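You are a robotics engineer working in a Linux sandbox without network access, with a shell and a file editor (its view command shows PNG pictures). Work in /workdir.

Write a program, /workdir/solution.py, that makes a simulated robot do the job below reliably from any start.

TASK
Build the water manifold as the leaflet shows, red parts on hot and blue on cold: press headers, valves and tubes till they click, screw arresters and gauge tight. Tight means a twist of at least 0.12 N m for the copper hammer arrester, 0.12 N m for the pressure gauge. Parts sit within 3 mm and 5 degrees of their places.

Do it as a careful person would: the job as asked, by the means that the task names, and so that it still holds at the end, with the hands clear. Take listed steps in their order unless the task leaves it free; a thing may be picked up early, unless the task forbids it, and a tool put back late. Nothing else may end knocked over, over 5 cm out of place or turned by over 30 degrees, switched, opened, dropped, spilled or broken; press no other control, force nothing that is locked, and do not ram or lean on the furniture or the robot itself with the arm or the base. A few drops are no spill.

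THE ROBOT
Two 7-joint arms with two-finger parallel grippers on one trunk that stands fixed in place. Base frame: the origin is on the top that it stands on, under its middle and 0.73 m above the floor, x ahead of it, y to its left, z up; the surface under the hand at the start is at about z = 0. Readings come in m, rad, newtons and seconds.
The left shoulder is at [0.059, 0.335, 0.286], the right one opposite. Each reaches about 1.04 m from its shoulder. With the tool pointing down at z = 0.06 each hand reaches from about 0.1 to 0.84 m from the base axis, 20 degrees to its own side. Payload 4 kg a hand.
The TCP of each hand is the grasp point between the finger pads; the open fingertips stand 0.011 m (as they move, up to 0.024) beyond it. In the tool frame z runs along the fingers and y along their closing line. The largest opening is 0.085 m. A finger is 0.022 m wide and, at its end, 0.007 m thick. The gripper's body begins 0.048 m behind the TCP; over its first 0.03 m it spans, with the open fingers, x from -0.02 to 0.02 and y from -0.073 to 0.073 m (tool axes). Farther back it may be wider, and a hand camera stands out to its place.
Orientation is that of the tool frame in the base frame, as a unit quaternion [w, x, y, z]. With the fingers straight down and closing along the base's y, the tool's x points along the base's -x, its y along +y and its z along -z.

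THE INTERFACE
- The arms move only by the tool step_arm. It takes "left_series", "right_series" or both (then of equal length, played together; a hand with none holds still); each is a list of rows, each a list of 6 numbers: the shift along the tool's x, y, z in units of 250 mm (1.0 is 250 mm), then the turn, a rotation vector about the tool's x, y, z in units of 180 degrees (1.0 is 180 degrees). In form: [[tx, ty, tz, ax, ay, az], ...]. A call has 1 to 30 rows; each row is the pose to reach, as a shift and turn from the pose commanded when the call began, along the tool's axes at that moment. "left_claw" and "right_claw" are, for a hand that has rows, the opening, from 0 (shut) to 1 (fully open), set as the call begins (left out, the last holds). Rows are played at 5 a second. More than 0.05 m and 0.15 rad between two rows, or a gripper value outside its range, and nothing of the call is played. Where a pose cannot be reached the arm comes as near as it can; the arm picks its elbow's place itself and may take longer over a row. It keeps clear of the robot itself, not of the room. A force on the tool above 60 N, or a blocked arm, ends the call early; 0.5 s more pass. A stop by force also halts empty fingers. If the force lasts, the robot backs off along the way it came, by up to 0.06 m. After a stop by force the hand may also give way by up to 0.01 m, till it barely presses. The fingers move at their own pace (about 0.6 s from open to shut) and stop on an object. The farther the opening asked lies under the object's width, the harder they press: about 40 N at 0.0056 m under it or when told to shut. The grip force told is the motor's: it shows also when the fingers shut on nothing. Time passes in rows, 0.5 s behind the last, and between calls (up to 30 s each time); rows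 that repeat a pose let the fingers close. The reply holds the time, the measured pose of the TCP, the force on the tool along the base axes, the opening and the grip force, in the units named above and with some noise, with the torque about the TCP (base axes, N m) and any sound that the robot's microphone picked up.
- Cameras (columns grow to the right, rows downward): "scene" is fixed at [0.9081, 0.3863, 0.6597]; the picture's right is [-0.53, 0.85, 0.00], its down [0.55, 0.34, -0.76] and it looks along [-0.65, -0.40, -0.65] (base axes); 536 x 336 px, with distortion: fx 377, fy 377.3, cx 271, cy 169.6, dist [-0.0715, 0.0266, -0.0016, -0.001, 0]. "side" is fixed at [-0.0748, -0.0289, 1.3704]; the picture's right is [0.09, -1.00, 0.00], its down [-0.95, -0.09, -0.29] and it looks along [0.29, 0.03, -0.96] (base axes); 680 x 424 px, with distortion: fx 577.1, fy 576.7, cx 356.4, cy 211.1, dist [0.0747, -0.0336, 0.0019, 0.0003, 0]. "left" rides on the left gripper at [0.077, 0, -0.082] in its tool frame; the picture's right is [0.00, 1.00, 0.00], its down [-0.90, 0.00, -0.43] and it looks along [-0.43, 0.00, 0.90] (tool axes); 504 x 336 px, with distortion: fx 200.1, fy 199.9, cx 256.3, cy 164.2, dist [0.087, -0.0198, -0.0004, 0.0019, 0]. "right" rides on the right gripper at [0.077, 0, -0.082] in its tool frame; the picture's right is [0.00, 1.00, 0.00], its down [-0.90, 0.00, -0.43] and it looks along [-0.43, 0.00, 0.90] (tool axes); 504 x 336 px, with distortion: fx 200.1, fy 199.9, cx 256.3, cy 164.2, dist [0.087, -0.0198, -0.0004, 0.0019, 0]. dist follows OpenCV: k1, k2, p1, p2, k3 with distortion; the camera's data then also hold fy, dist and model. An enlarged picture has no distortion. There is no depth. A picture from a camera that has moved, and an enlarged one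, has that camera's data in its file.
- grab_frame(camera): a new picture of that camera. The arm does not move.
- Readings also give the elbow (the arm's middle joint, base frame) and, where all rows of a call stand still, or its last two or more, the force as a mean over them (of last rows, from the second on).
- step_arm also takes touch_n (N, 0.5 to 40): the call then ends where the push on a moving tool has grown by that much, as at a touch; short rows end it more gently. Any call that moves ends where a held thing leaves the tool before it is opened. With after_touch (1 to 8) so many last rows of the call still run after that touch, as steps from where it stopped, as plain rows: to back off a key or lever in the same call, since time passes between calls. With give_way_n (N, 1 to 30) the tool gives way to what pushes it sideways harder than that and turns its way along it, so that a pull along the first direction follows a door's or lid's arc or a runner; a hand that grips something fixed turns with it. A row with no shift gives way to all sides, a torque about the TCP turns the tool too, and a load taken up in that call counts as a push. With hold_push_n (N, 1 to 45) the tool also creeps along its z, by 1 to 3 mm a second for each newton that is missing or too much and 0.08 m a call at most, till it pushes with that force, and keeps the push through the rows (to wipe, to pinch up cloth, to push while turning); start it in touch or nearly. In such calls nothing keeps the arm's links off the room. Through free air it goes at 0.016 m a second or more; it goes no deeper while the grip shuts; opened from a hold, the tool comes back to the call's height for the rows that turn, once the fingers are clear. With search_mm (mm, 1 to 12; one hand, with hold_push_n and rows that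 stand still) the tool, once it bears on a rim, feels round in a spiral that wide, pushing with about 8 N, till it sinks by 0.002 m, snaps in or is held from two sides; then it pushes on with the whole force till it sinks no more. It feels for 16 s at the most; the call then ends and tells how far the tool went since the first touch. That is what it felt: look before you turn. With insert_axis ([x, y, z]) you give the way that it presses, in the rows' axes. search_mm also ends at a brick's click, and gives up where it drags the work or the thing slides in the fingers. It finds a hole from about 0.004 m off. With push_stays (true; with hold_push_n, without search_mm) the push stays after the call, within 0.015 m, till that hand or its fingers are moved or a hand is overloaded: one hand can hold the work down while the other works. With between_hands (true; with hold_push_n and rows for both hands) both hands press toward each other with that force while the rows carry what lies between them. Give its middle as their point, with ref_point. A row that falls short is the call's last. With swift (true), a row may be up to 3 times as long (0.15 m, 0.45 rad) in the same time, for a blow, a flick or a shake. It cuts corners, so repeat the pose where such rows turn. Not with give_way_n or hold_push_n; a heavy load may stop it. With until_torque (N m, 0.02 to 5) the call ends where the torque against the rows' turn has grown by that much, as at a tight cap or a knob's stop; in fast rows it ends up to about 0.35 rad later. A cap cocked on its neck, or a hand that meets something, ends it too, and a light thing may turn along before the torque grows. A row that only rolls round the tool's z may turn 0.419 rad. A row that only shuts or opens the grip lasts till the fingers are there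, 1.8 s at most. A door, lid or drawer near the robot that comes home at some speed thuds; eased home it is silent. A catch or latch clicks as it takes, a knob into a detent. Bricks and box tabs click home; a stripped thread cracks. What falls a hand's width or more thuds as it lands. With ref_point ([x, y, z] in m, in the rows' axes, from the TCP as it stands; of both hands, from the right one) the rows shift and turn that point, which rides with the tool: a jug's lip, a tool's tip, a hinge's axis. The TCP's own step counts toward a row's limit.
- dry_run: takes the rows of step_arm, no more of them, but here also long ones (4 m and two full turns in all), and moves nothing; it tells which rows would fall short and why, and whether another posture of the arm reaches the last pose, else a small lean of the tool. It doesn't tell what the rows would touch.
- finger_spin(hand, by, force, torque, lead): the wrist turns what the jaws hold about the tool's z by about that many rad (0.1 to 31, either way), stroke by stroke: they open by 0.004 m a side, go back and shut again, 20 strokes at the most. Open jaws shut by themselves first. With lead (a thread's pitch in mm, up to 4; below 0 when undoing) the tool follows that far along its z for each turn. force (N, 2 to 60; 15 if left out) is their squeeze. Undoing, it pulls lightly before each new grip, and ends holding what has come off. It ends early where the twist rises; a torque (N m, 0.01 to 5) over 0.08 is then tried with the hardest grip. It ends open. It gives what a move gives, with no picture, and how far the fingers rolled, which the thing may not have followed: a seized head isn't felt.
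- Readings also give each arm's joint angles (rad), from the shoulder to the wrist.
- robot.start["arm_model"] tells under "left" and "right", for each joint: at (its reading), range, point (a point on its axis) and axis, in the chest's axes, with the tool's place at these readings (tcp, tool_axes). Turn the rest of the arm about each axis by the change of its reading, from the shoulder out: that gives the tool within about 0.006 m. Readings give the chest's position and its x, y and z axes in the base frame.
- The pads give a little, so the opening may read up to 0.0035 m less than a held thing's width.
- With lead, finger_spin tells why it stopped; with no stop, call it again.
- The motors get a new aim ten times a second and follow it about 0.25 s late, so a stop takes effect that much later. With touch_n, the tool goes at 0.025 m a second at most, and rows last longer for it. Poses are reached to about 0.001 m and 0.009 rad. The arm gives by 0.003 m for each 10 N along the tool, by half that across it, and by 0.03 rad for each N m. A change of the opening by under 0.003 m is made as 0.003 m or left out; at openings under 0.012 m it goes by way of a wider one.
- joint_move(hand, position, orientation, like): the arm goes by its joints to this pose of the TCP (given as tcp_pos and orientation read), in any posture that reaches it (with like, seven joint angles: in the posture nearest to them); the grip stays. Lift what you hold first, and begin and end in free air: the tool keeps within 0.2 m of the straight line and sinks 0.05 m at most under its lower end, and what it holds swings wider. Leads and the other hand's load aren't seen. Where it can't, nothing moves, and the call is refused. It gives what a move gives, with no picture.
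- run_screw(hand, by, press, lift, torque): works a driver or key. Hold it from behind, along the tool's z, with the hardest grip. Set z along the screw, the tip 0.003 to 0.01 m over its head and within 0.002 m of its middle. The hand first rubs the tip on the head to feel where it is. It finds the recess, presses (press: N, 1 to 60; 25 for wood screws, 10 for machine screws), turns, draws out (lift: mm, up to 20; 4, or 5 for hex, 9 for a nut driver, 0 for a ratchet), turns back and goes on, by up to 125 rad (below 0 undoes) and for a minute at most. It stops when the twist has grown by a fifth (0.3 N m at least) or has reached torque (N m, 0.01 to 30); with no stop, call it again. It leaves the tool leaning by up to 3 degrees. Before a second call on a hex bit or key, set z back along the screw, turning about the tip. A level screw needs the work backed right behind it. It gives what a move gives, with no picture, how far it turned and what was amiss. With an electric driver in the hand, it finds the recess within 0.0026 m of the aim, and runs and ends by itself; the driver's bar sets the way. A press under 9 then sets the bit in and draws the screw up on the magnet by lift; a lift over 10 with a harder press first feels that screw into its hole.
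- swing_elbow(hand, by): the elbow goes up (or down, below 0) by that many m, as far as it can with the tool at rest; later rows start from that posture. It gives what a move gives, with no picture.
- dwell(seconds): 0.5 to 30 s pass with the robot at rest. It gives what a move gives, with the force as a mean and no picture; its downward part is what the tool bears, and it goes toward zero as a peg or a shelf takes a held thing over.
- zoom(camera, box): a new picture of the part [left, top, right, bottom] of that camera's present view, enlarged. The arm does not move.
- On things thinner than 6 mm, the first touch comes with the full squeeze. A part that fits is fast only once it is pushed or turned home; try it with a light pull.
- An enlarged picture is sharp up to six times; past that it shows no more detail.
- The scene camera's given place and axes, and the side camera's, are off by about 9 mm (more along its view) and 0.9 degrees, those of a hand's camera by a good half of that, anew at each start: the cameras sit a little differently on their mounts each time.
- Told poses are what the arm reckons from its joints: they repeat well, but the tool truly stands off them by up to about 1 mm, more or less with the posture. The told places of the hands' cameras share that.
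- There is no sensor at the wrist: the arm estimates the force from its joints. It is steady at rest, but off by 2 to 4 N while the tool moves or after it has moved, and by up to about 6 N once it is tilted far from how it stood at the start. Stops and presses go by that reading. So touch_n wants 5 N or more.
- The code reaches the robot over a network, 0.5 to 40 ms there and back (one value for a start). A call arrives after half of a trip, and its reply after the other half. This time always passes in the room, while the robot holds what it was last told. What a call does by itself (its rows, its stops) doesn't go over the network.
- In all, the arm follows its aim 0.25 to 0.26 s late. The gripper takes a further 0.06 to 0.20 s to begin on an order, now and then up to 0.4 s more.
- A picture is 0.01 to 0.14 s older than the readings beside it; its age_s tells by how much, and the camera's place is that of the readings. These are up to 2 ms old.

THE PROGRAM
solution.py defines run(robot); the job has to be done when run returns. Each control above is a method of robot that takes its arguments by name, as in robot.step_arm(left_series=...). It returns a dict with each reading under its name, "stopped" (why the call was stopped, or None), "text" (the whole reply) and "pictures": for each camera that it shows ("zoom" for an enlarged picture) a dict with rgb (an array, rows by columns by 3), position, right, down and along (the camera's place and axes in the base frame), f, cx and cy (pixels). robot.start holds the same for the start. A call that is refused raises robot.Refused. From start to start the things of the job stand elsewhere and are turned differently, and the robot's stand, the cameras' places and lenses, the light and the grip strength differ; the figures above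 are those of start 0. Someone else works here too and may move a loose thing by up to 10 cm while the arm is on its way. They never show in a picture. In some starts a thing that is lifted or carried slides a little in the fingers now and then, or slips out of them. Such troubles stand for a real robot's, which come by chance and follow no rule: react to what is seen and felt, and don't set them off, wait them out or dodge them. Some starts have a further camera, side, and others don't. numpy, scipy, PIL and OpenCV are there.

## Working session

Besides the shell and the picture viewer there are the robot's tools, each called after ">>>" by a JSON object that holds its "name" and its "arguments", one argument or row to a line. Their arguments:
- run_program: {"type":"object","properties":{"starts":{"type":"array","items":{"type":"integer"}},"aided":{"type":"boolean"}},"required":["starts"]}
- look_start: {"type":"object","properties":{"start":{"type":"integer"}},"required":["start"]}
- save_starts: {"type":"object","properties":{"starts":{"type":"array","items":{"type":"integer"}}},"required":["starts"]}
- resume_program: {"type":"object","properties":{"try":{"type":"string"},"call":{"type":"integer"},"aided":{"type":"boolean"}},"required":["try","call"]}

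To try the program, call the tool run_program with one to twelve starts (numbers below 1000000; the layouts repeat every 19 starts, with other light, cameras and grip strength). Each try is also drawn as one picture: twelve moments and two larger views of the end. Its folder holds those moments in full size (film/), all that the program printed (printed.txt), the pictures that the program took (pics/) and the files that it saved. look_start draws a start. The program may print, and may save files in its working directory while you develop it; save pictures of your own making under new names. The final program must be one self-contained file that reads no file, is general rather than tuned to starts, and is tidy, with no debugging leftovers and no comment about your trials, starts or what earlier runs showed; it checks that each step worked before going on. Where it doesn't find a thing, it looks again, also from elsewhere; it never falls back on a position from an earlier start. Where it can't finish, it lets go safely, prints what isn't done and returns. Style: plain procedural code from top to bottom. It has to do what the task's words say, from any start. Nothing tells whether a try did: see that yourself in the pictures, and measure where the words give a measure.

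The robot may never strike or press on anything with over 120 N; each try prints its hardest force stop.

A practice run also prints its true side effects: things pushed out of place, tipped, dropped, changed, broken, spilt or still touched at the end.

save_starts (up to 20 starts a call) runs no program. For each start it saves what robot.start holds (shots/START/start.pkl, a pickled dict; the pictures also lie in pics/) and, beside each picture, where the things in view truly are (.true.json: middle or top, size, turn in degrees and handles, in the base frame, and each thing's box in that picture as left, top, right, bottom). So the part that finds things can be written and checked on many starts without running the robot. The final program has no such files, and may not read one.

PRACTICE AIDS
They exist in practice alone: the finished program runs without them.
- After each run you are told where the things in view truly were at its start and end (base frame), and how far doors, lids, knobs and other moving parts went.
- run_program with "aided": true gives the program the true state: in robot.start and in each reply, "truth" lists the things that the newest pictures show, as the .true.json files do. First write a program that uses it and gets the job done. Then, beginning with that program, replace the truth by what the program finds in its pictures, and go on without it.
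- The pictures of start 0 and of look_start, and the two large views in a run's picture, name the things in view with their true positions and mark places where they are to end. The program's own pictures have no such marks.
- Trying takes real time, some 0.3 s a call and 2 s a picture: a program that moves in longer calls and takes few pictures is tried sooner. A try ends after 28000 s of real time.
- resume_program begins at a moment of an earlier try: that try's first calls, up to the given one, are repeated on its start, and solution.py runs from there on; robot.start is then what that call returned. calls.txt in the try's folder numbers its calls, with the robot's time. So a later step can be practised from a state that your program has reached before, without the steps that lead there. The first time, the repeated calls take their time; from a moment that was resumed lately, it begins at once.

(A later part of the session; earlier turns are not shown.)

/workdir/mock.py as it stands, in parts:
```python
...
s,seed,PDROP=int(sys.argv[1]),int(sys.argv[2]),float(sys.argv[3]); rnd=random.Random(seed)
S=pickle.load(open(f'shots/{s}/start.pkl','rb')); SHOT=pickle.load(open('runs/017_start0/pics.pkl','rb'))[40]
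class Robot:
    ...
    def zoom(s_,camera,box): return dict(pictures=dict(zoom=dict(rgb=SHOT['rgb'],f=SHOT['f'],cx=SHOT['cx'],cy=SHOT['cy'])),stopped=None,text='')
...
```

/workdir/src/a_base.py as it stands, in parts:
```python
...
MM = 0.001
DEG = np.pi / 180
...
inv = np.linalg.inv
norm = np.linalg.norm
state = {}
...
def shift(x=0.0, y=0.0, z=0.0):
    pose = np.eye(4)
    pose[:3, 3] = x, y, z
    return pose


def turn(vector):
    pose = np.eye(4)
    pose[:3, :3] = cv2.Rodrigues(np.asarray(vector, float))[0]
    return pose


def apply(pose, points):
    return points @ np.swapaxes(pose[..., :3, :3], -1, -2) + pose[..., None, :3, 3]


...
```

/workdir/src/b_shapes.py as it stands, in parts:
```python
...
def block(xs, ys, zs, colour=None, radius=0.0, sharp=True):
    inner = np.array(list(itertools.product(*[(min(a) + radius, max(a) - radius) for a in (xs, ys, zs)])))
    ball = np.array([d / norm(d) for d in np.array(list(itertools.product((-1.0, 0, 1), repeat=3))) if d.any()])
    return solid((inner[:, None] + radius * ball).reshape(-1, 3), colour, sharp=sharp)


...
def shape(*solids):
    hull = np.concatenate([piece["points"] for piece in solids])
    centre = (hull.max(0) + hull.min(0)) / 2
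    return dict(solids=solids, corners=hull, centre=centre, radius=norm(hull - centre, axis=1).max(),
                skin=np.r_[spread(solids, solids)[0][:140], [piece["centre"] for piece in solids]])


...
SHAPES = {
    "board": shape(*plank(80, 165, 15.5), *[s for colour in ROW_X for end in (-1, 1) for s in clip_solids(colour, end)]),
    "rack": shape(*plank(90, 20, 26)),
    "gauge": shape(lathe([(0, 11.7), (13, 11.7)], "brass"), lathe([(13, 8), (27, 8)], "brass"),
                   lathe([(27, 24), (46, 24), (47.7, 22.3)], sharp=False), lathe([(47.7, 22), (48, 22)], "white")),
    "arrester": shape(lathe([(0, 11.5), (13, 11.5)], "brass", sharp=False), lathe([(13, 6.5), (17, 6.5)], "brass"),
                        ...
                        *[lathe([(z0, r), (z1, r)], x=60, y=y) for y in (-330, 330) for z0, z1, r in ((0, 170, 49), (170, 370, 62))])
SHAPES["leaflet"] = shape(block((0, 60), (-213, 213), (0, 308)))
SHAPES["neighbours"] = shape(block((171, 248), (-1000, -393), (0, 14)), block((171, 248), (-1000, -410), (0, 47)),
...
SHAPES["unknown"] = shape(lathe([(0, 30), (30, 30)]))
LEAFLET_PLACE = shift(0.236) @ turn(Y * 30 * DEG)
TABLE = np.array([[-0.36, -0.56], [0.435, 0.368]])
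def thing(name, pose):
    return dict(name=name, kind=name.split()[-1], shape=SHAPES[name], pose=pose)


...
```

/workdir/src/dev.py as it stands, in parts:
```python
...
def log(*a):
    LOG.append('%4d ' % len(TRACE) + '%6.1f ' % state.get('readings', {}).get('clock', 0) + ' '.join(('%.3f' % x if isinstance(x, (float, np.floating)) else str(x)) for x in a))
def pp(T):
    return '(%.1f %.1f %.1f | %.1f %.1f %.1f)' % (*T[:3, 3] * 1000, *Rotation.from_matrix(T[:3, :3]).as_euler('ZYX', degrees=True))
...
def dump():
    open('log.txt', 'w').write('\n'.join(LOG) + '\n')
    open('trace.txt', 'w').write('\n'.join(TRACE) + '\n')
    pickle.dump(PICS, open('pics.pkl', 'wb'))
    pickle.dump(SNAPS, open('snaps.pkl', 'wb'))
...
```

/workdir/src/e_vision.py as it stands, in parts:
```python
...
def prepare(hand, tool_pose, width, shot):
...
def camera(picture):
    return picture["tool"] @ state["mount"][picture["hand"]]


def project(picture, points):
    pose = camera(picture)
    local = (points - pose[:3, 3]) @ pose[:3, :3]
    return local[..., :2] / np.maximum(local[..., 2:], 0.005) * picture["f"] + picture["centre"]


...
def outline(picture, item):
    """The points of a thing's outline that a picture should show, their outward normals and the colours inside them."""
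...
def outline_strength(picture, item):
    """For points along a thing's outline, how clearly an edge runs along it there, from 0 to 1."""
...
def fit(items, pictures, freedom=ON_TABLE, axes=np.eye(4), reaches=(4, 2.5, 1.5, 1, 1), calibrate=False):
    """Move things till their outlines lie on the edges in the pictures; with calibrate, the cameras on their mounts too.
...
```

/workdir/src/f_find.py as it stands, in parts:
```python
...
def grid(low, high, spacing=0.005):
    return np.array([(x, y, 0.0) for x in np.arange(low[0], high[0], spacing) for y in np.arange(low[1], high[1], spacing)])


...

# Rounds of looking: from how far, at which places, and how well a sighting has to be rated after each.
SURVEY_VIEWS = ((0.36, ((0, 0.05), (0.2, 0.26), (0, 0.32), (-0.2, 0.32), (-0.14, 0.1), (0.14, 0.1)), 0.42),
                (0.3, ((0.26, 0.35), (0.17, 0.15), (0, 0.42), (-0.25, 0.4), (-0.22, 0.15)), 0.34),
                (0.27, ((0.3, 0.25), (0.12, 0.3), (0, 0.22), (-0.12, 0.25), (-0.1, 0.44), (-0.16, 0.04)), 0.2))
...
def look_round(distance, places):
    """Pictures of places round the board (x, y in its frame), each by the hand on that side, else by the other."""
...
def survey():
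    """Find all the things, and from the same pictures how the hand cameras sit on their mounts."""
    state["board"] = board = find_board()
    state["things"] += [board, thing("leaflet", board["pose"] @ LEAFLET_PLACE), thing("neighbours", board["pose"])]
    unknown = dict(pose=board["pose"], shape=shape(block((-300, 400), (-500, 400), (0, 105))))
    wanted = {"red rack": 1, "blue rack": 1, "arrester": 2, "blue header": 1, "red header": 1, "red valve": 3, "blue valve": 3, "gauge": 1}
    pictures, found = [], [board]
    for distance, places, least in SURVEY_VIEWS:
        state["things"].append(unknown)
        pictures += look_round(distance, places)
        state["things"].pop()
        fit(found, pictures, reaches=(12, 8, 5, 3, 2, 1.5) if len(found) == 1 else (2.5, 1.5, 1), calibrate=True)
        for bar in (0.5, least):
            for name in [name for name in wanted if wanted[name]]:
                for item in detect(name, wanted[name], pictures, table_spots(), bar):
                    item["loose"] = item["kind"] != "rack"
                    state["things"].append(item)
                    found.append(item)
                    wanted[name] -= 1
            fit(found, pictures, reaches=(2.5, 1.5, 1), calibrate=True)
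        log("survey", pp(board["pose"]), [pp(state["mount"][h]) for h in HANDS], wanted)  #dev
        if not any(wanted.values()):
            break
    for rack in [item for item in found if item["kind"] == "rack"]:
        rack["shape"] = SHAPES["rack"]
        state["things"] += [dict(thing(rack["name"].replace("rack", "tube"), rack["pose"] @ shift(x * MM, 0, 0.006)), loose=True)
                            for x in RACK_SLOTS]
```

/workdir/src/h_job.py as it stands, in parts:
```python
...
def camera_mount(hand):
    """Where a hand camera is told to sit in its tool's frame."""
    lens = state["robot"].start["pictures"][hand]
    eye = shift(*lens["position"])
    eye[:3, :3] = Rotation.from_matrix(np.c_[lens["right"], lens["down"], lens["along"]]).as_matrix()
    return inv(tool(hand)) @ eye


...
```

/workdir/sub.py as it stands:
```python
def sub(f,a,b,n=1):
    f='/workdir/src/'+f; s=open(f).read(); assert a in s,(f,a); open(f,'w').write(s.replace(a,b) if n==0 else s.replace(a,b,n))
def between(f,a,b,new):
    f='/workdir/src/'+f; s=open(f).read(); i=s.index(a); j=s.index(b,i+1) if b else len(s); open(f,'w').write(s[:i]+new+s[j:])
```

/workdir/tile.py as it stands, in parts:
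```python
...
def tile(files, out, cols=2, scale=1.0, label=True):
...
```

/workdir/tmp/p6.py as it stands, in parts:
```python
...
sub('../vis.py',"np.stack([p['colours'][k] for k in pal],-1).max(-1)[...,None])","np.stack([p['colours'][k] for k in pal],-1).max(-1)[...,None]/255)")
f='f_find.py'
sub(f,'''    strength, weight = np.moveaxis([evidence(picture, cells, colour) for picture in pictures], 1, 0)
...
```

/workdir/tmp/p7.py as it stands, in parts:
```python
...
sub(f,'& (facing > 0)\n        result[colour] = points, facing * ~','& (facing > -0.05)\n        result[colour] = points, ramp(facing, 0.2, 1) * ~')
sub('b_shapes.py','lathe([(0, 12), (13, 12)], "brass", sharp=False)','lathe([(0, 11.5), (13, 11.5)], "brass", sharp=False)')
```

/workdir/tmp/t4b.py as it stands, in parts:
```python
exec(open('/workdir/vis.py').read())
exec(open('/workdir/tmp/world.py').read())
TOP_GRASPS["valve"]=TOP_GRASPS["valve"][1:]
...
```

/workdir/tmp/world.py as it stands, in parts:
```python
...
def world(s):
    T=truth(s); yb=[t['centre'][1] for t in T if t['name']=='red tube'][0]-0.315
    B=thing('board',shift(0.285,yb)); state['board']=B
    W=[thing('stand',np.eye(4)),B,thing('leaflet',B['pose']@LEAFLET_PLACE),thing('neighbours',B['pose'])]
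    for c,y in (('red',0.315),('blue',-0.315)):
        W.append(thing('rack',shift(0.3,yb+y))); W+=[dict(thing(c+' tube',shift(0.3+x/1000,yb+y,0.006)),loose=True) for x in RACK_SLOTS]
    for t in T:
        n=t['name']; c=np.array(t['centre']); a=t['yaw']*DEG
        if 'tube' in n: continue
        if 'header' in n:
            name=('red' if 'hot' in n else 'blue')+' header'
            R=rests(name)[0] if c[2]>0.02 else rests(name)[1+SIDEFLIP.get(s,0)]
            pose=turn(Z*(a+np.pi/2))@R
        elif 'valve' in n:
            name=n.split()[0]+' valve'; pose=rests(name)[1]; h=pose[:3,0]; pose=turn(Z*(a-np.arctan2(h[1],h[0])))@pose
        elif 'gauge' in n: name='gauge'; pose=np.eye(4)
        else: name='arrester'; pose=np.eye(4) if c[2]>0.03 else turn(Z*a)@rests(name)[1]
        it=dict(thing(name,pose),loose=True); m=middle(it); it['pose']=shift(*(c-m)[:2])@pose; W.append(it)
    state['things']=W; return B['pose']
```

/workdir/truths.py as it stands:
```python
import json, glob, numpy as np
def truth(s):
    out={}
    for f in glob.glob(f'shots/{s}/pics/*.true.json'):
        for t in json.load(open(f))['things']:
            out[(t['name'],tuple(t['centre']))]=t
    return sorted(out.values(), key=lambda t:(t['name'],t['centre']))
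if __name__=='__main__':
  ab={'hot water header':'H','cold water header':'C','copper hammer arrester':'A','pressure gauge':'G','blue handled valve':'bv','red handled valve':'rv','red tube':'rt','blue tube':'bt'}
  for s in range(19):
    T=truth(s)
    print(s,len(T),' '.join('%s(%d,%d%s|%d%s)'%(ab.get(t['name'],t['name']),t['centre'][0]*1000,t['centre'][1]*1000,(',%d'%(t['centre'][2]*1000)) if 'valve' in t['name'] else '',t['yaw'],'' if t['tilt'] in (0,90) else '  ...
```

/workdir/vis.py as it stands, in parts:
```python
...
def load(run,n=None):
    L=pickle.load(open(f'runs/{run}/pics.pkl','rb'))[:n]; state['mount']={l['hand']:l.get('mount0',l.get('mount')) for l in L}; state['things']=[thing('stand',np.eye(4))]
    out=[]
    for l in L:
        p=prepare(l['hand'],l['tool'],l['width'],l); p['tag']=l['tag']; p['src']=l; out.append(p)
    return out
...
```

View /workdir/runs/023_start17/film.png

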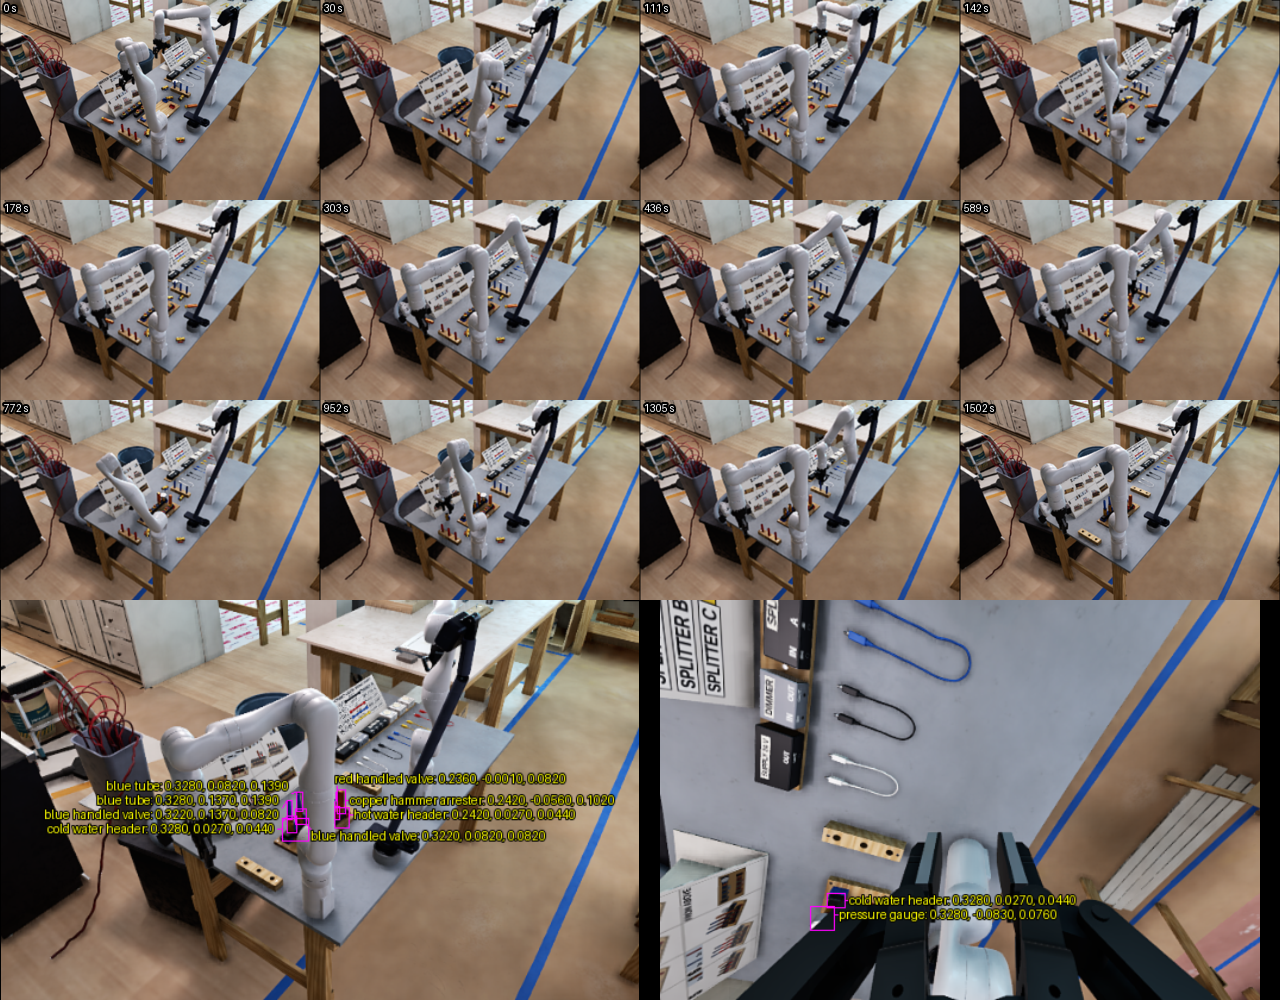

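```bash
cd /workdir; for s in 7 8 14 5; do echo == $s; grep -B3 -A3 "TROUBLE" runs/023_start$s/log.txt | cut -c1-175; done; grep -c refused runs/023_*/log.txt | tr '\n' ' '
```

```text
== 7
 205  697.1 move blue valve table right 8.644 (152.5 -51.3 33.0 | -163.8 -19.5 -167.3) -> (105.6 -143.7 -0.0 | -120.0 0.0 0.0)
 209  710.6 measure blue valve 0.851 0.933 (0.2 0.1 0.2 | 0.0 0.1 -0.0) E[-0.2 0.0 -0.2 y110 t90 z[-7, 28]]
 212  714.7 grip blue valve 24.900 E[-0.2 0.0 -0.2 y110 t90 z[-7, 29]]
 213  715.6 TROUBLE the blue valve slipped out of the fingers
 224  735.9 found blue valve 0.734 (87.3 -84.4 12.6 | 114.2 17.0 90.0) [   0.94    0.78 1079.  ]
 224  735.9 sightings [(np.float64(0.73), False, 'E[0.2 0.3 -0.2 y114 t90 z[-7, 28]]')]
 224  735.9 found again blue valve False (87.3 -84.4 12.6 | 114.2 17.0 90.0) E[0.2 0.3 -0.2 y114 t90 z[-7, 28]]
 224  735.9 move blue valve table right 8.288 (148.1 -52.3 33.0 | -160.1 -19.5 -167.3) -> (105.6 -143.7 -0.0 | -120.0 0.0 0.0)
 228  752.2 measure blue valve 0.854 0.938 (0.5 0.2 0.7 | 0.0 -0.1 0.0) E[0.7 1.1 -0.2 y114 t90 z[-7, 28]]
 231  756.1 grip blue valve 21.100 E[0.7 1.1 -0.2 y114 t90 z[-7, 28]]
 232  757.4 TROUBLE the grip on the blue valve failed
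 233  758.7 move blue valve table right 8.013 (127.4 -59.4 27.5 | -156.0 -20.0 -180.0) -> (77.4 -153.9 12.6 | 110.0 17.0 90.0)
 236  763.7 measure blue valve 0.888 0.938 (1.6 0.5 -0.5 | -0.0 -0.9 0.3) E[-0.1 0.9 -0.2 y113 t90 z[-7, 28]]
 239  768.2 grip blue valve 38.100 E[-0.1 0.9 -0.2 y113 t90 z[-7, 28]]
== 8
 170  595.1 move blue valve table left 7.530 (148.2 -215.0 33.0 | -80.4 19.5 167.3) -> (164.3 -172.5 -0.0 | -100.0 0.0 0.0)
 174  604.6 measure blue valve 0.901 0.923 (1.4 0.4 0.4 | -0.0 0.3 -0.1) E[1.2 -0.1 -0.2 y14 t90 z[-7, 28]]
 177  608.8 grip blue valve 0.000 E[21.2 -9.1 -0.2 y35 t90 z[-7, 28]]
 178  610.0 TROUBLE the grip on the blue valve failed
 179  611.3 move blue valve table left 8.108 (141.2 -173.3 27.5 | -75.8 20.0 180.0) -> (74.3 -142.3 -0.0 | -120.0 0.0 0.0)
 182  616.6 measure blue valve 0.247 0.149 (-2.0 -0.6 0.4 | -0.0 1.1 -0.3) E[19.8 -9.7 -0.2 y35 t90 z[-7, 28]]
 191  627.9 found blue valve 0.697 (100.2 -146.2 12.6 | 34.3 17.0 90.0) [   0.88    0.79 1040.  ]
== 14
 113  245.1 move gauge place right 0.146 (494.9 -292.9 49.3 | -145.0 0.0 -180.0) -> (327.7 -83.0 52.0 | -150.0 -0.0 -0.0)
 117  251.6 measure gauge 0.737 0.668 (-1.1 0.5 0.0 | -7.6 0.0 -0.0) E[1.4 1.0 -0.1 y-16 t0 z[0, 48]]
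 120  255.8 grip gauge 48.800 E[0.4 1.0 -0.1 y-16 t0 z[0, 48]]
 121  257.1 TROUBLE the gauge slipped out of the fingers
 131  271.7 found gauge 0.330 (536.0 -329.0 23.9 | 25.0 90.0 7.0) [  0.58   0.57 388.  ]
 131  271.7 found gauge 0.712 (539.9 -326.8 10.6 | 23.7 64.4 6.8) [  0.9    0.79 518.  ]
 131  271.7 sightings [(np.float64(0.33), False, 'E[-1.2 0.4 2.9 y79 t64 z[-21, 62]]'), (np.float64(0.71), True, 'E[0.7 1.3 -0.1 y79 t64 z[-21, 62]]')]
--
 197  598.6 move arrester table left 2.951 (499.9 307.9 26.1 | 25.6 50.0 180.0) -> (434.6 217.1 0.0 | 100.0 0.0 0.0)
 202  614.2 measure arrester 0.868 0.821 (-0.0 -0.8 -1.5 | -0.0 -0.0 -0.2) E[-2.3 -1.4 -0.6 y-154 t90 z[0, 27]]
 205  618.2 grip arrester 26.800 E[-2.3 -1.4 -0.6 y113 t90 z[0, 27]]
 207  624.1 TROUBLE the left arm was stopped on its way: stopped (left hand): the held thing left the tool; the commanded pose is now the measured one
 217  644.1 found arrester 0.658 (430.6 278.9 13.5 | -136.3 90.0 178.2) [  0.77   0.86 504.  ]
 217  644.1 sightings [(np.float64(0.66), False, 'E[-0.5 -1.6 -0.5 y136 t90 z[-3, 31]]')]
 217  644.1 found again arrester False (430.6 278.9 13.5 | -136.3 90.0 178.2) E[-0.5 -1.6 -0.5 y136 t90 z[-3, 31]]
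== 5
 234  776.3 move blue valve table left 6.904 (153.5 52.4 25.8 | -104.6 0.0 -180.0) -> (420.4 123.0 12.7 | 30.0 17.0 90.0)
 239  787.4 measure blue valve 0.909 0.945 (-0.1 -0.0 -0.5 | 0.0 0.0 -0.0) E[0.5 0.9 -0.2 y-15 t90 z[-7, 28]]
 242  792.1 grip blue valve 37.400 E[1.5 -0.1 -0.2 y-15 t90 z[-7, 28]]
 248  808.2 TROUBLE the left arm was stopped on its way: stopped (left hand): the held thing left the tool; the commanded pose is now the measured one
 258  819.2 found blue valve 0.780 (429.4 126.2 12.7 | 27.3 17.0 90.0) [  0.91   0.85 983.  ]
 258  819.2 sightings [(np.float64(0.78), False, 'E[0.5 0.3 -0.2 y28 t90 z[-7, 28]]')]
 258  819.2 found again blue valve False (429.4 126.2 12.7 | 27.3 17.0 90.0) E[0.5 0.3 -0.2 y28 t90 z[-7, 28]]
runs/023_start1/log.txt:0 runs/023_start10/log.txt:0 runs/023_start11/log.txt:0 runs/023_start14/log.txt:5 runs/023_start16/log.txt:1 runs/023_start17/log.txt:4 runs/023_start18/log.txt:7 runs/023_start3/log.txt:1 runs/023_start5/log.txt:0 runs/023_start7/log.txt:0 runs/023_start8/log.txt:0 
```

```bash
cd /workdir && ls runs/023_start17/film | head -20; ls tmp | head -80 | tr '\n' ' '; ls pics | head -30 | tr '\n' ' '; ls runs/002_start0/pics runs/003_start0/pics | head -60 | tr '\n' ' '
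```

```text
00_0s.png
01_30s.png
02_111s.png
03_142s.png
04_178s.png
05_303s.png
06_436s.png
07_589s.png
08_772s.png
09_952s.png
10_1305s.png
11_1502s.png
a.png a.txt b.png b.txt c.png cal0.pkl d1.py d2.py d3.py d4.py d5.py d6.py d7.py d8.py g.py g30.png g31.png mock0.txt mock12.txt mock15.txt mock6.txt o.png o1 o2 p1.py p2.py p3.py p4.py p5.py p6.py p7.py p8.py p9.py q.py q2.py s12.png s15.png s2.png s24.png s37.png s4.png t.py t4.txt t4b.py w12.pkl w15.pkl w2.pkl w24.pkl w37.pkl w4.pkl world.py runs/002_start0/pics: 000_left.json 000_left.png 000_right.json 000_right.png 000_scene.json 000_scene.png 000_side.json 000_side.png 001_zoom.json 001_zoom.png 002_zoom.json 002_zoom.png 003_zoom.json 003_zoom.png 004_zoom.json 004_zoom.png 005_zoom.json 005_zoom.png 006_zoom.json 006_zoom.png 007_zoom.json 007_zoom.png  runs/003_start0/pics: 000_left.json 000_left.png 000_right.json 000_right.png 000_scene.json 000_scene.png 000_side.json 000_side.png 003_left.json 003_left.png 005_left.json 005_left.png 006_zoom.json 006_zoom.png 007_zoom.json 007_zoom.png 010_zoom.json 010_zoom.png 011_zoom.json 011_zoom.png 013_zoom.json 013_zoom.png 016_zoom.json 016_zoom.png 017_zoom.json 017_zoom.png 019_left.json 019_left.png 020_zoom.json 020_zoom.png 022_zoom.json 022_zoom.png 025_zoom.json 025_zoom.png 026_zoom.json 
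```

View /workdir/start0/pics/000_side.png

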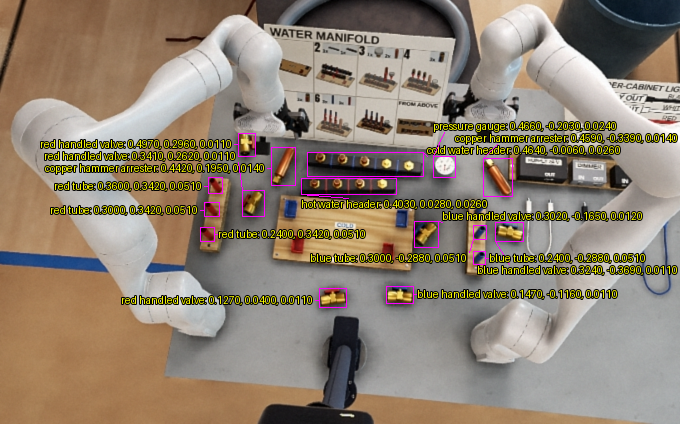

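```bash
cd /workdir && cat tile.py | head -20; python - <<'E'
import cv2,glob,numpy as np
fs=sorted(glob.glob('runs/003_start0/pics/*zoom.png'))[:6]
ims=[cv2.resize(cv2.imread(f),(252,168)) for f in fs]+[cv2.resize(cv2.imread(f),(252,168)) for f in sorted(glob.glob('runs/002_start0/pics/*zoom.png'))[:6]]
cv2.imwrite('tmp/o.png',np.vstack([np.hstack(ims[k:k+4]) for k in (0,4,8)])); print(fs)
E
```

```text
import sys, cv2, numpy as np
def tile(files, out, cols=2, scale=1.0, label=True):
    ims=[cv2.imread(f) if isinstance(f,str) else f for f in files]
    ims=[cv2.resize(i,None,fx=scale,fy=scale,interpolation=cv2.INTER_CUBIC if scale>1 else cv2.INTER_AREA) for i in ims]
    h=max(i.shape[0] for i in ims); w=max(i.shape[1] for i in ims)
    rows=(len(ims)+cols-1)//cols
    o=np.zeros((rows*h,cols*w,3),np.uint8)
    for k,i in enumerate(ims):
        r,c=divmod(k,cols); o[r*h:r*h+i.shape[0],c*w:c*w+i.shape[1]]=i
        if label and isinstance(files[k],str):
            t=files[k].split('/'); t=(t[-3][-9:]+' ' if len(t)>2 else '')+t[-1][:-4]
            cv2.putText(o,t,(c*w+3,r*h+12),0,0.42,(0,255,0),1)
    cv2.imwrite(out,o)
if __name__=='__main__':
    tile(sys.argv[4:],sys.argv[1],int(sys.argv[2]),float(sys.argv[3]))
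['runs/003_start0/pics/006_zoom.png', 'runs/003_start0/pics/007_zoom.png', 'runs/003_start0/pics/010_zoom.png', 'runs/003_start0/pics/011_zoom.png', 'runs/003_start0/pics/013_zoom.png', 'runs/003_start0/pics/016_zoom.png']
```

View /workdir/tmp/o.png

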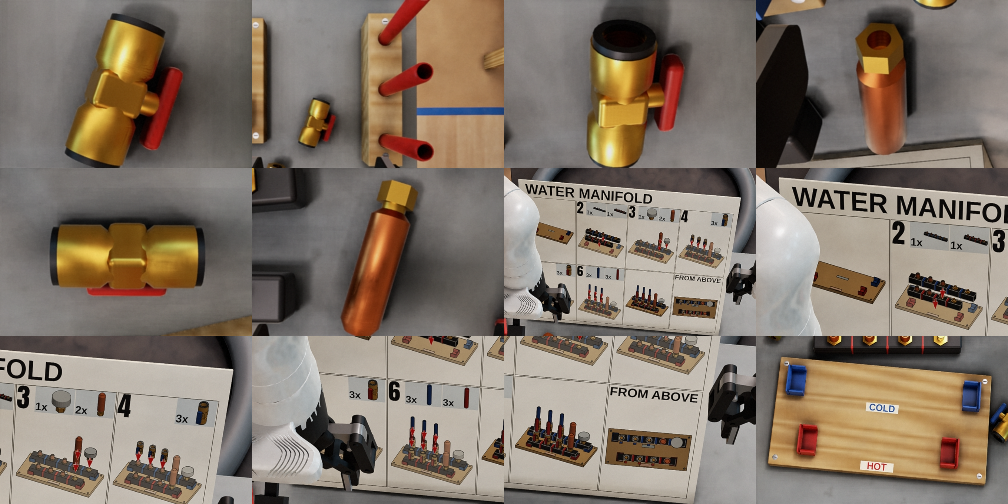

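```bash
cd /workdir && cat > tmp/q.py <<'E'
exec(open('/workdir/vis.py').read())
out=[]
runs=sorted(glob.glob('runs/023_*')+[f'runs/022_start{s}' for s in (2,6,9,12,13)]+[f'runs/019_start{s}' for s in (0,4,15)],key=lambda r:int(r.split('start')[1]))
ys=np.linspace(0.0,-0.213,300); zs=np.linspace(0.135,0.0,190)
G=np.stack([np.zeros((190,300)),*np.meshgrid(ys,zs)],-1)
for run in runs:
    L=pickle.load(open(run+'/pics.pkl','rb')); leaf=[k[1] for k in L[-1]['known'] if k[0]=='leaflet'][0]; W=apply(leaf,G)
    best=None
    for l in L[:60]:
        state['mount']={l['hand']:[m for m in L if m['hand']==l['hand']][-1]['mount']}
        p=dict(hand=l['hand'],tool=l['tool'],f=l['f'],centre=np.array([l['cx'],l['cy']]))
        uv=project(p,W[::10,::10]); h,w=l['rgb'].shape[:2]; ins=((uv>0)&(uv<[w,h])).all(-1)
        area=abs(cv2.contourArea(uv[[0,0,-1,-1],[0,-1,-1,0]].astype(np.float32))); front=(camera(p)[:3,3]-leaf[:3,3])@leaf[:3,0]<0
        sc=ins.mean()**4*min(area,60000)**0.5*front
        if best is None or sc>best[0]: best=(sc,project(p,W).astype(np.float32),l['rgb'])
    im=cv2.remap(best[2][:,:,::-1].copy(),best[1][...,0],best[1][...,1],cv2.INTER_CUBIC); cv2.putText(im,run.split('start')[1],(3,14),0,0.5,(0,0,255),2); out.append(im); del L
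tile(out,'tmp/o.png',5,1.0)
E
python tmp/q.py
```

```text
(no output)
```

View /workdir/tmp/o.png

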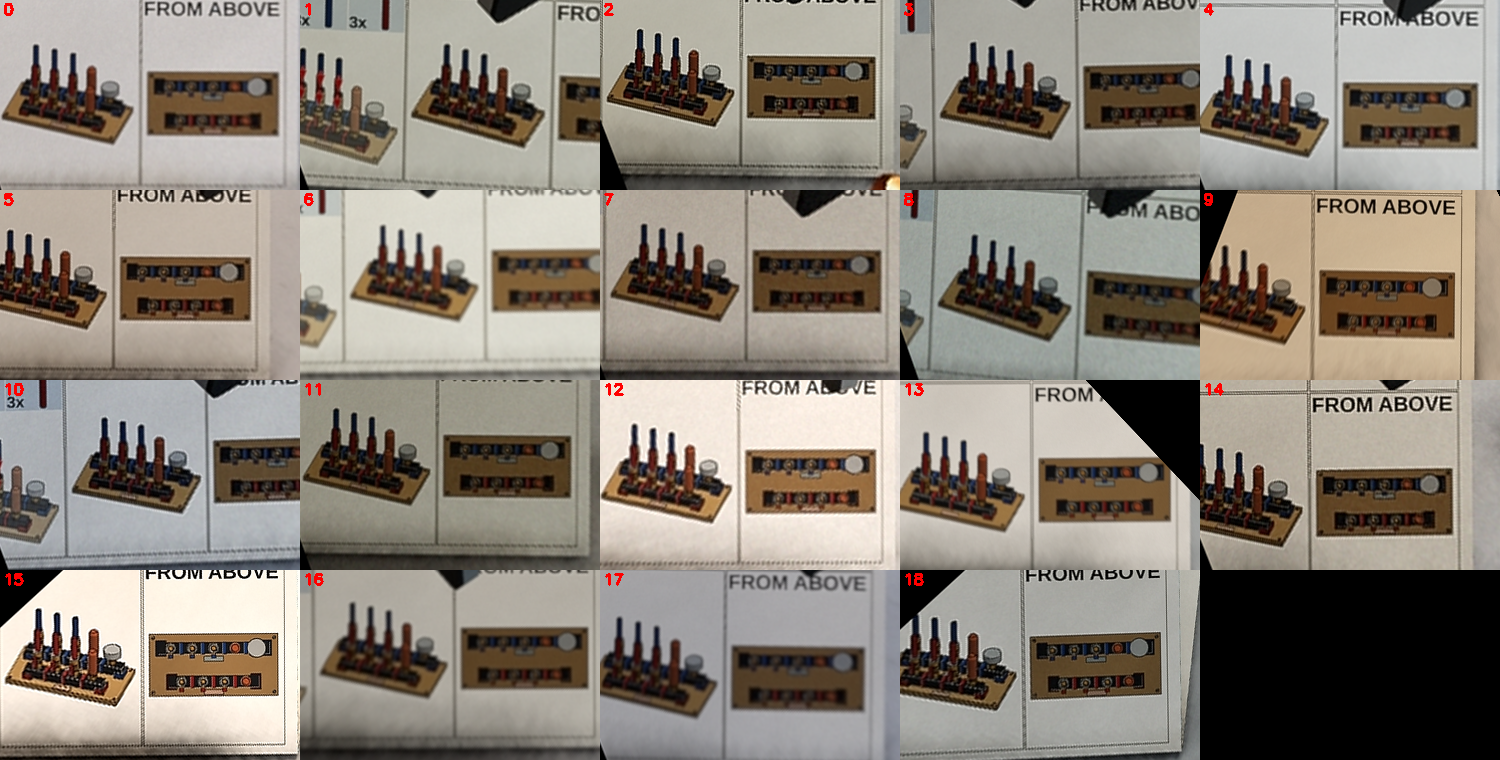

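```bash
cd /workdir && cat > tmp/q.py <<'E'
exec(open('/workdir/vis.py').read())
exec(open('/workdir/tmp/world.py').read())
out=[]
for s in (0,1,3,5,6,8,9,10,14,18,20,21):
    S=pickle.load(open(f'shots/{s}/start.pkl','rb')); cam='side' if 'side' in S['pictures'] else 'scene'; p=S['pictures'][cam]; B=world(s)
    R=np.c_[p['right'],p['down'],p['along']]; W=apply(B@LEAFLET_PLACE,np.array([[0,-.213,0],[0,.213,0],[0,.213,.308],[0,-.213,.308]]))
    K=np.array([[p['f'],0,p['cx']],[0,p.get('fy',p['f']),p['cy']],[0,0,1]])
    uv=cv2.projectPoints((W-p['position'])@R,np.zeros(3),np.zeros(3),K,np.array(p['dist'],float))[0][:,0]
    im=p['rgb'][:,:,::-1].copy(); cv2.polylines(im,[uv.astype(np.int32)],True,(0,255,0),1)
    c=uv.mean(0).astype(int); im=cv2.copyMakeBorder(im,300,300,300,300,0)[c[1]+300-100:c[1]+400,c[0]+300-160:c[0]+460].copy(); cv2.putText(im,f'{s} {cam}',(3,14),0,0.5,(0,0,255),2); out.append(im)
tile(out,'tmp/o.png',4,1.0)
E
python tmp/q.py
```

```text
(no output)
```

View /workdir/tmp/o.png

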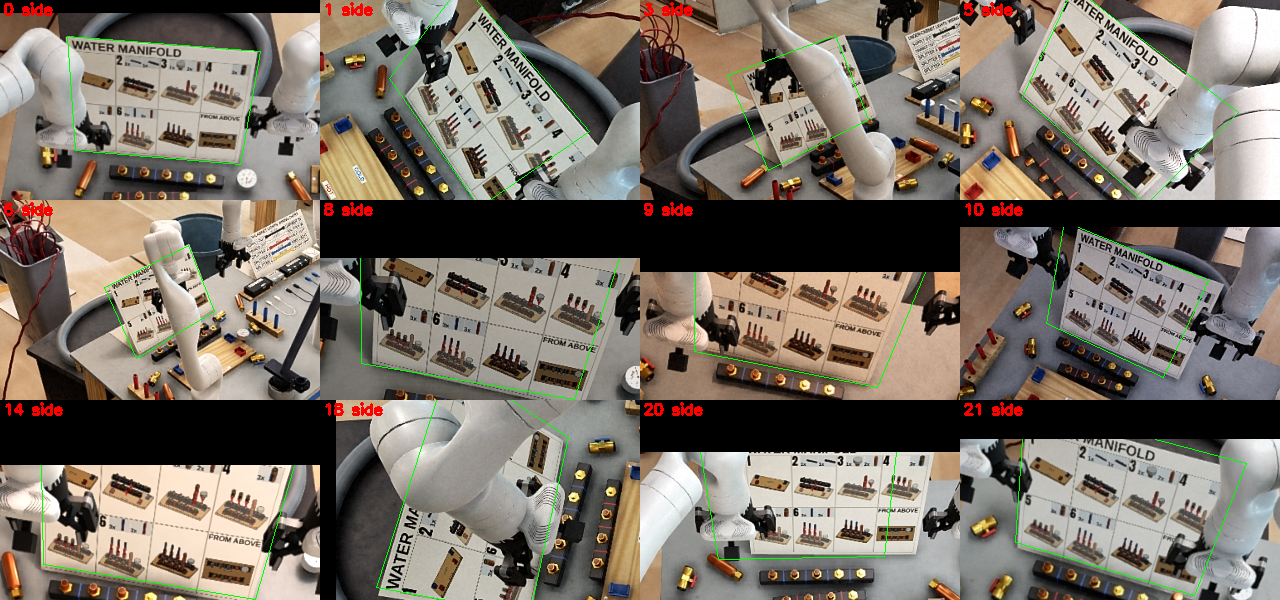

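```bash
cd /workdir && cat > tmp/q.py <<'E'
exec(open('/workdir/vis.py').read())
out=[]
runs=sorted(glob.glob('runs/023_*')+[f'runs/022_start{s}' for s in (2,6,9,12,13)]+[f'runs/019_start{s}' for s in (0,4,15)],key=lambda r:int(r.split('start')[1]))
xs=np.linspace(0.45,-0.15,270); ys=np.linspace(-0.2,-0.7,225)
Yg,Xg=np.meshgrid(ys,xs); G=np.stack([Xg,Yg,0*Xg+0.01],-1)
for run in runs:
    L=pickle.load(open(run+'/pics.pkl','rb')); B=[k[1] for k in L[-1]['known'] if k[0]=='board'][0]; W=apply(B,G)
    im=np.zeros((270,225,3),np.uint8); best=np.zeros((270,225))
    M={m['hand']:m['mount'] for m in L}
    n=[k for k,l in enumerate(L) if len(l['known'])>8][0]
    pickle.dump(dict(pics=[dict(l,known=[]) for l in L[:n]],mount=M,known=L[n]['known']),open('tmp/sv%s.pkl'%run.split('start')[1],'wb'))
    for l in L[:n]:
        state['mount']=M
        p=dict(hand=l['hand'],tool=l['tool'],f=l['f'],centre=np.array([l['cx'],l['cy']]))
        uv=project(p,W).astype(np.float32); h,w=l['rgb'].shape[:2]; d=camera(p)[:3,3]-W
        q=((uv>0)&(uv<[w-1,h-1])).all(-1)*(d[...,2]/norm(d,axis=-1))*(l['cy']>60)
        im[q>best]=cv2.remap(l['rgb'][:,:,::-1].copy(),uv[...,0],uv[...,1],cv2.INTER_LINEAR)[q>best]; best=np.maximum(best,q)
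    for s in SHAPES['neighbours']['solids']:
        a,b=s['centre']-s['half'],s['centre']+s['half']; cv2.rectangle(im,(int((-0.2-a[1])*450),int((0.45-a[0])*450)),(int((-0.2-b[1])*450),int((0.45-b[0])*450)),(0,255,0),1)
    cv2.putText(im,run.split('start')[1],(3,14),0,0.5,(0,0,255),2); out.append(im); del L
tile(out,'tmp/o.png',7,1.0)
E
python tmp/q.py
```

```text
(no output)
```

View /workdir/tmp/o.png

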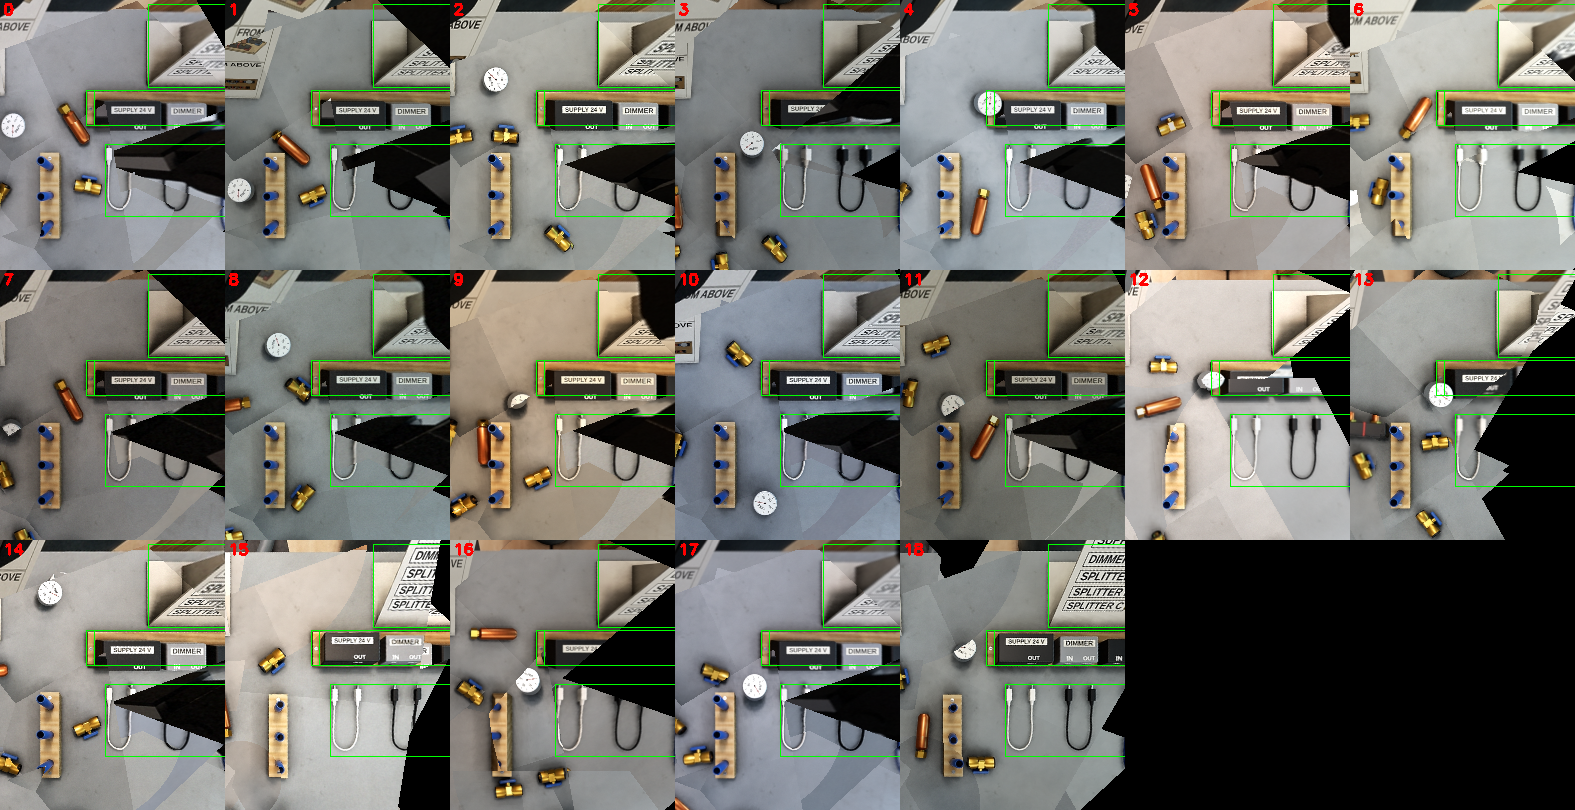

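```bash
cd /workdir && cat > tmp/q.py <<'E'
exec(open('/workdir/vis.py').read())
SHAPES['leaflet']=shape(block((0,0.5),(-211,211),(0,308),'white'),block((0.5,60),(-210,210),(1,307),sharp=False))
for s in map(int,sys.argv[1:]):
    D=pickle.load(open(f'tmp/sv{s}.pkl','rb')); state['mount']=D['mount']; B=[k[1] for k in D['known'] if k[0]=='board'][0]
    state['things']=[thing('stand',np.eye(4)),thing('board',B)]
    P=[prepare(l['hand'],l['tool'],l['width'],l) for l in D['pics']]; t0=time.time()
    ys=np.arange(-0.12,0.121,0.003); sc=[]
    for y in ys:
        it=thing('leaflet',B@shift(y=y)@LEAFLET_PLACE); it['shape']=shape(block((0,0.5),(-211,211),(0,308),'white')) if y==ys[0] else sh; sh=it['shape']
        sc.append(sum(outline_strength(p,it).sum() for p in P))
    sc=np.array(sc); k=sc.argmax(); far=np.abs(ys-ys[k])>0.012
    it=thing('leaflet',B@shift(y=ys[k])@LEAFLET_PLACE); it['shape']=sh
    share=fit([it],P,np.array([8*MM,8*MM,.02*MM,.02*DEG,1*DEG,2*DEG]),reaches=(8,5,3,2))
    print(s,'y %.0f best %.0f second %.0f at %.0f median %.0f'%(ys[k]*1000,sc[k],sc[far].max(),ys[far][sc[far].argmax()]*1000,np.median(sc)),np.round(share,2),pp(inv(B)@it['pose']),'%.0fs'%(time.time()-t0),flush=True)
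E
python tmp/q.py 0 1 2 3 4 5 6 7 8 9 > tmp/a.txt & python tmp/q.py 10 11 12 13 14 15 16 17 18 > tmp/b.txt; wait; cat tmp/a.txt tmp/b.txt
```

```text
0 y 0 best 631 second 548 at 12 median 404 [0.86] (237.7 -0.2 5.4 | 0.2 33.8 -0.0) 2s
1 y -69 best 617 second 520 at -57 median 398 [0.87] (235.8 -67.1 5.6 | -1.5 34.0 -0.1) 2s
2 y 0 best 563 second 465 at 12 median 359 [0.89] (237.9 0.9 4.9 | -0.1 33.5 -0.0) 2s
3 y -24 best 433 second 380 at -12 median 282 [0.52] (229.7 -22.3 5.9 | 0.1 34.2 0.0) 2s
4 y -9 best 478 second 461 at 3 median 316 [0.52] (231.5 -8.0 1.7 | -0.5 31.2 -0.0) 2s
5 y 18 best 643 second 550 at 30 median 412 [0.89] (236.2 21.5 5.3 | -0.7 33.8 -0.0) 2s
6 y -30 best 580 second 525 at -18 median 388 [0.93] (239.6 -29.3 5.0 | 1.0 33.5 0.0) 2s
7 y 0 best 628 second 527 at 12 median 403 [0.89] (238.3 -0.6 4.7 | -0.1 33.3 0.0) 2s
8 y -15 best 475 second 415 at -27 median 335 [0.91] (229.4 -13.4 5.4 | -3.6 33.8 -0.1) 2s
9 y 15 best 555 second 517 at 3 median 364 [0.91] (228.5 15.2 5.8 | -1.0 34.0 -0.0) 3s
10 y -39 best 576 second 506 at -51 median 394 [0.88] (237.3 -42.8 5.2 | 1.9 33.7 0.1) 5s
11 y 0 best 559 second 480 at 12 median 359 [0.87] (237.9 -0.0 4.9 | 0.1 33.4 -0.0) 2s
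12 y 0 best 588 second 524 at 12 median 389 [0.83] (237.4 0.4 5.1 | 0.0 33.6 -0.0) 2s
13 y 15 best 522 second 482 at 27 median 344 [0.58] (230.3 15.8 2.8 | 0.3 32.0 0.0) 3s
14 y 3 best 506 second 493 at 15 median 313 [0.76] (226.9 2.7 12.3 | -0.1 38.2 -0.0) 3s
15 y 0 best 680 second 621 at 12 median 486 [0.79] (237.0 -2.0 5.1 | 0.1 33.6 -0.0) 3s
16 y 0 best 627 second 525 at 12 median 383 [0.85] (237.8 0.7 5.3 | 0.0 33.8 -0.0) 3s
17 y 12 best 510 second 503 at 24 median 325 [0.71] (226.3 12.1 6.1 | -0.9 34.3 -0.1) 2s
18 y 3 best 591 second 579 at 21 median 434 [0.75] (230.8 2.7 5.4 | 2.3 33.8 0.1) 2s
```

```bash
cd /workdir && cp -r src old/src_023 && python - <<'E'
from sub import *
sub('b_shapes.py','SHAPES["leaflet"] = shape(block((0, 60), (-213, 213), (0, 308)))','SHAPES["leaflet"] = shape(block((0, 0.5), (-211, 211), (0, 308), "white"), block((0.5, 150), (-211, 211), (-6, 308), sharp=False))')
sub('b_shapes.py','LEAFLET_PLACE = shift(0.236) @ turn(Y * 30 * DEG)','LEAFLET_PLACE = shift(0.234, 0, 0.005) @ turn(Y * 33.7 * DEG)')
sub('f_find.py','''# Rounds of looking:''','''def find_leaflet(pictures):
    """The leaflet leans behind the board, somewhere along it; it is found by its outline."""
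    places = grid((-0.005, -0.12), (0.006, 0.12), 0.005)
    leaflets = [thing("leaflet", state["board"]["pose"] @ shift(*place) @ LEAFLET_PLACE) for place in places]
    leaflets.sort(key=lambda item: -sum(outline_strength(picture, item).sum() for picture in pictures))
    return max(leaflets[:4], key=lambda item: fit([item], pictures, reaches=(8, 5, 3, 2))[0])


# Rounds of looking:''')
between('f_find.py','    state["things"] += [board, thing("leaflet"','        for bar in (0.5, least):','''    state["things"] += [board, thing("neighbours", board["pose"])]
    unknown = [dict(pose=board["pose"], shape=shape(block((-300, 400), (-500, 400), (0, 105)))),
               dict(pose=board["pose"] @ LEAFLET_PLACE, shape=shape(block((-10, 150), (-300, 300), (0, 308))))]
    wanted = {"red rack": 1, "blue rack": 1, "arrester": 2, "blue header": 1, "red header": 1, "red valve": 3, "blue valve": 3, "gauge": 1}
    pictures, found = [], [board]
    for number, (distance, places, least) in enumerate(SURVEY_VIEWS):
        state["things"] += unknown
        pictures += look_round(distance, places)
        del state["things"][-len(unknown):]
        fit(found, pictures, reaches=(2.5, 1.5, 1) if number else (12, 8, 5, 3, 2, 1.5), calibrate=True)
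        if not number:
            state["things"].append(find_leaflet(pictures))
            log("leaflet", pp(inv(board["pose"]) @ state["things"][-1]["pose"]))  #dev
''')
E
cat > tmp/q.py <<'E'
exec(open('/workdir/vis.py').read())
for s in map(int,sys.argv[1:]):
    D=pickle.load(open(f'tmp/sv{s}.pkl','rb')); state['mount']=D['mount']; B=[k[1] for k in D['known'] if k[0]=='board'][0]
    state['things']=[thing('stand',np.eye(4)),thing('board',B)]; state['board']=state['things'][1]
    P=[prepare(l['hand'],l['tool'],l['width'],l) for l in D['pics']]; t0=time.time()
    it=find_leaflet(P); T=inv(B)@it['pose']; pickle.dump(T,open(f'tmp/leaf{s}.pkl','wb'))
    print(s,pp(T),np.round(fit([it],P,reaches=(2,)),2),'%.0fs'%(time.time()-t0),flush=True)
E
python tmp/q.py 0 1 2 3 4 5 6 7 8 9 > tmp/a.txt & python tmp/q.py 10 11 12 13 14 15 16 17 18 > tmp/b.txt; wait; cat tmp/a.txt tmp/b.txt
sed -i "s|thing('leaflet',B\['pose'\]@LEAFLET_PLACE)|thing('leaflet',B['pose']@pickle.load(open(f'/workdir/tmp/leaf{s%19}.pkl','rb')))|" tmp/world.py; grep -c leaf\{ tmp/world.py
```

```text
0 (237.9 -0.1 5.0 | 0.2 33.7 -0.0) [0.86] 9s
1 (236.1 -67.0 5.0 | -1.5 33.7 -0.0) [0.87] 5s
2 (237.9 0.9 5.0 | -0.1 33.7 -0.0) [0.89] 5s
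3 (224.6 -23.7 5.0 | 1.9 33.7 0.0) [0.9] 5s
4 (226.9 -8.6 5.0 | -0.7 33.7 0.0) [0.64] 4s
5 (236.3 21.7 5.0 | -0.6 33.7 -0.0) [0.87] 5s
6 (239.6 -29.3 5.0 | 1.0 33.7 0.0) [0.92] 4s
7 (238.2 -0.6 5.0 | -0.2 33.7 -0.0) [0.88] 5s
8 (229.5 -13.3 5.0 | -3.5 33.7 -0.0) [0.9] 5s
9 (228.7 15.2 5.0 | -1.0 33.7 -0.0) [0.9] 5s
10 (237.4 -42.5 5.0 | 1.8 33.7 -0.0) [0.9] 9s
11 (237.8 -0.0 5.0 | 0.1 33.7 -0.0) [0.87] 5s
12 (237.5 0.4 5.0 | 0.0 33.7 0.0) [0.83] 4s
13 (226.2 20.5 5.0 | -1.1 33.7 0.0) [0.55] 5s
14 (222.9 11.0 5.0 | -0.2 33.7 -0.0) [0.78] 5s
15 (237.0 11.8 5.0 | 0.1 33.7 -0.0) [0.82] 5s
16 (237.9 0.7 5.0 | 0.0 33.7 -0.0) [0.84] 5s
17 (226.7 23.4 5.0 | -0.9 33.7 -0.0) [0.85] 5s
18 (230.7 8.9 5.0 | 2.2 33.7 -0.0) [0.81] 5s
1
```

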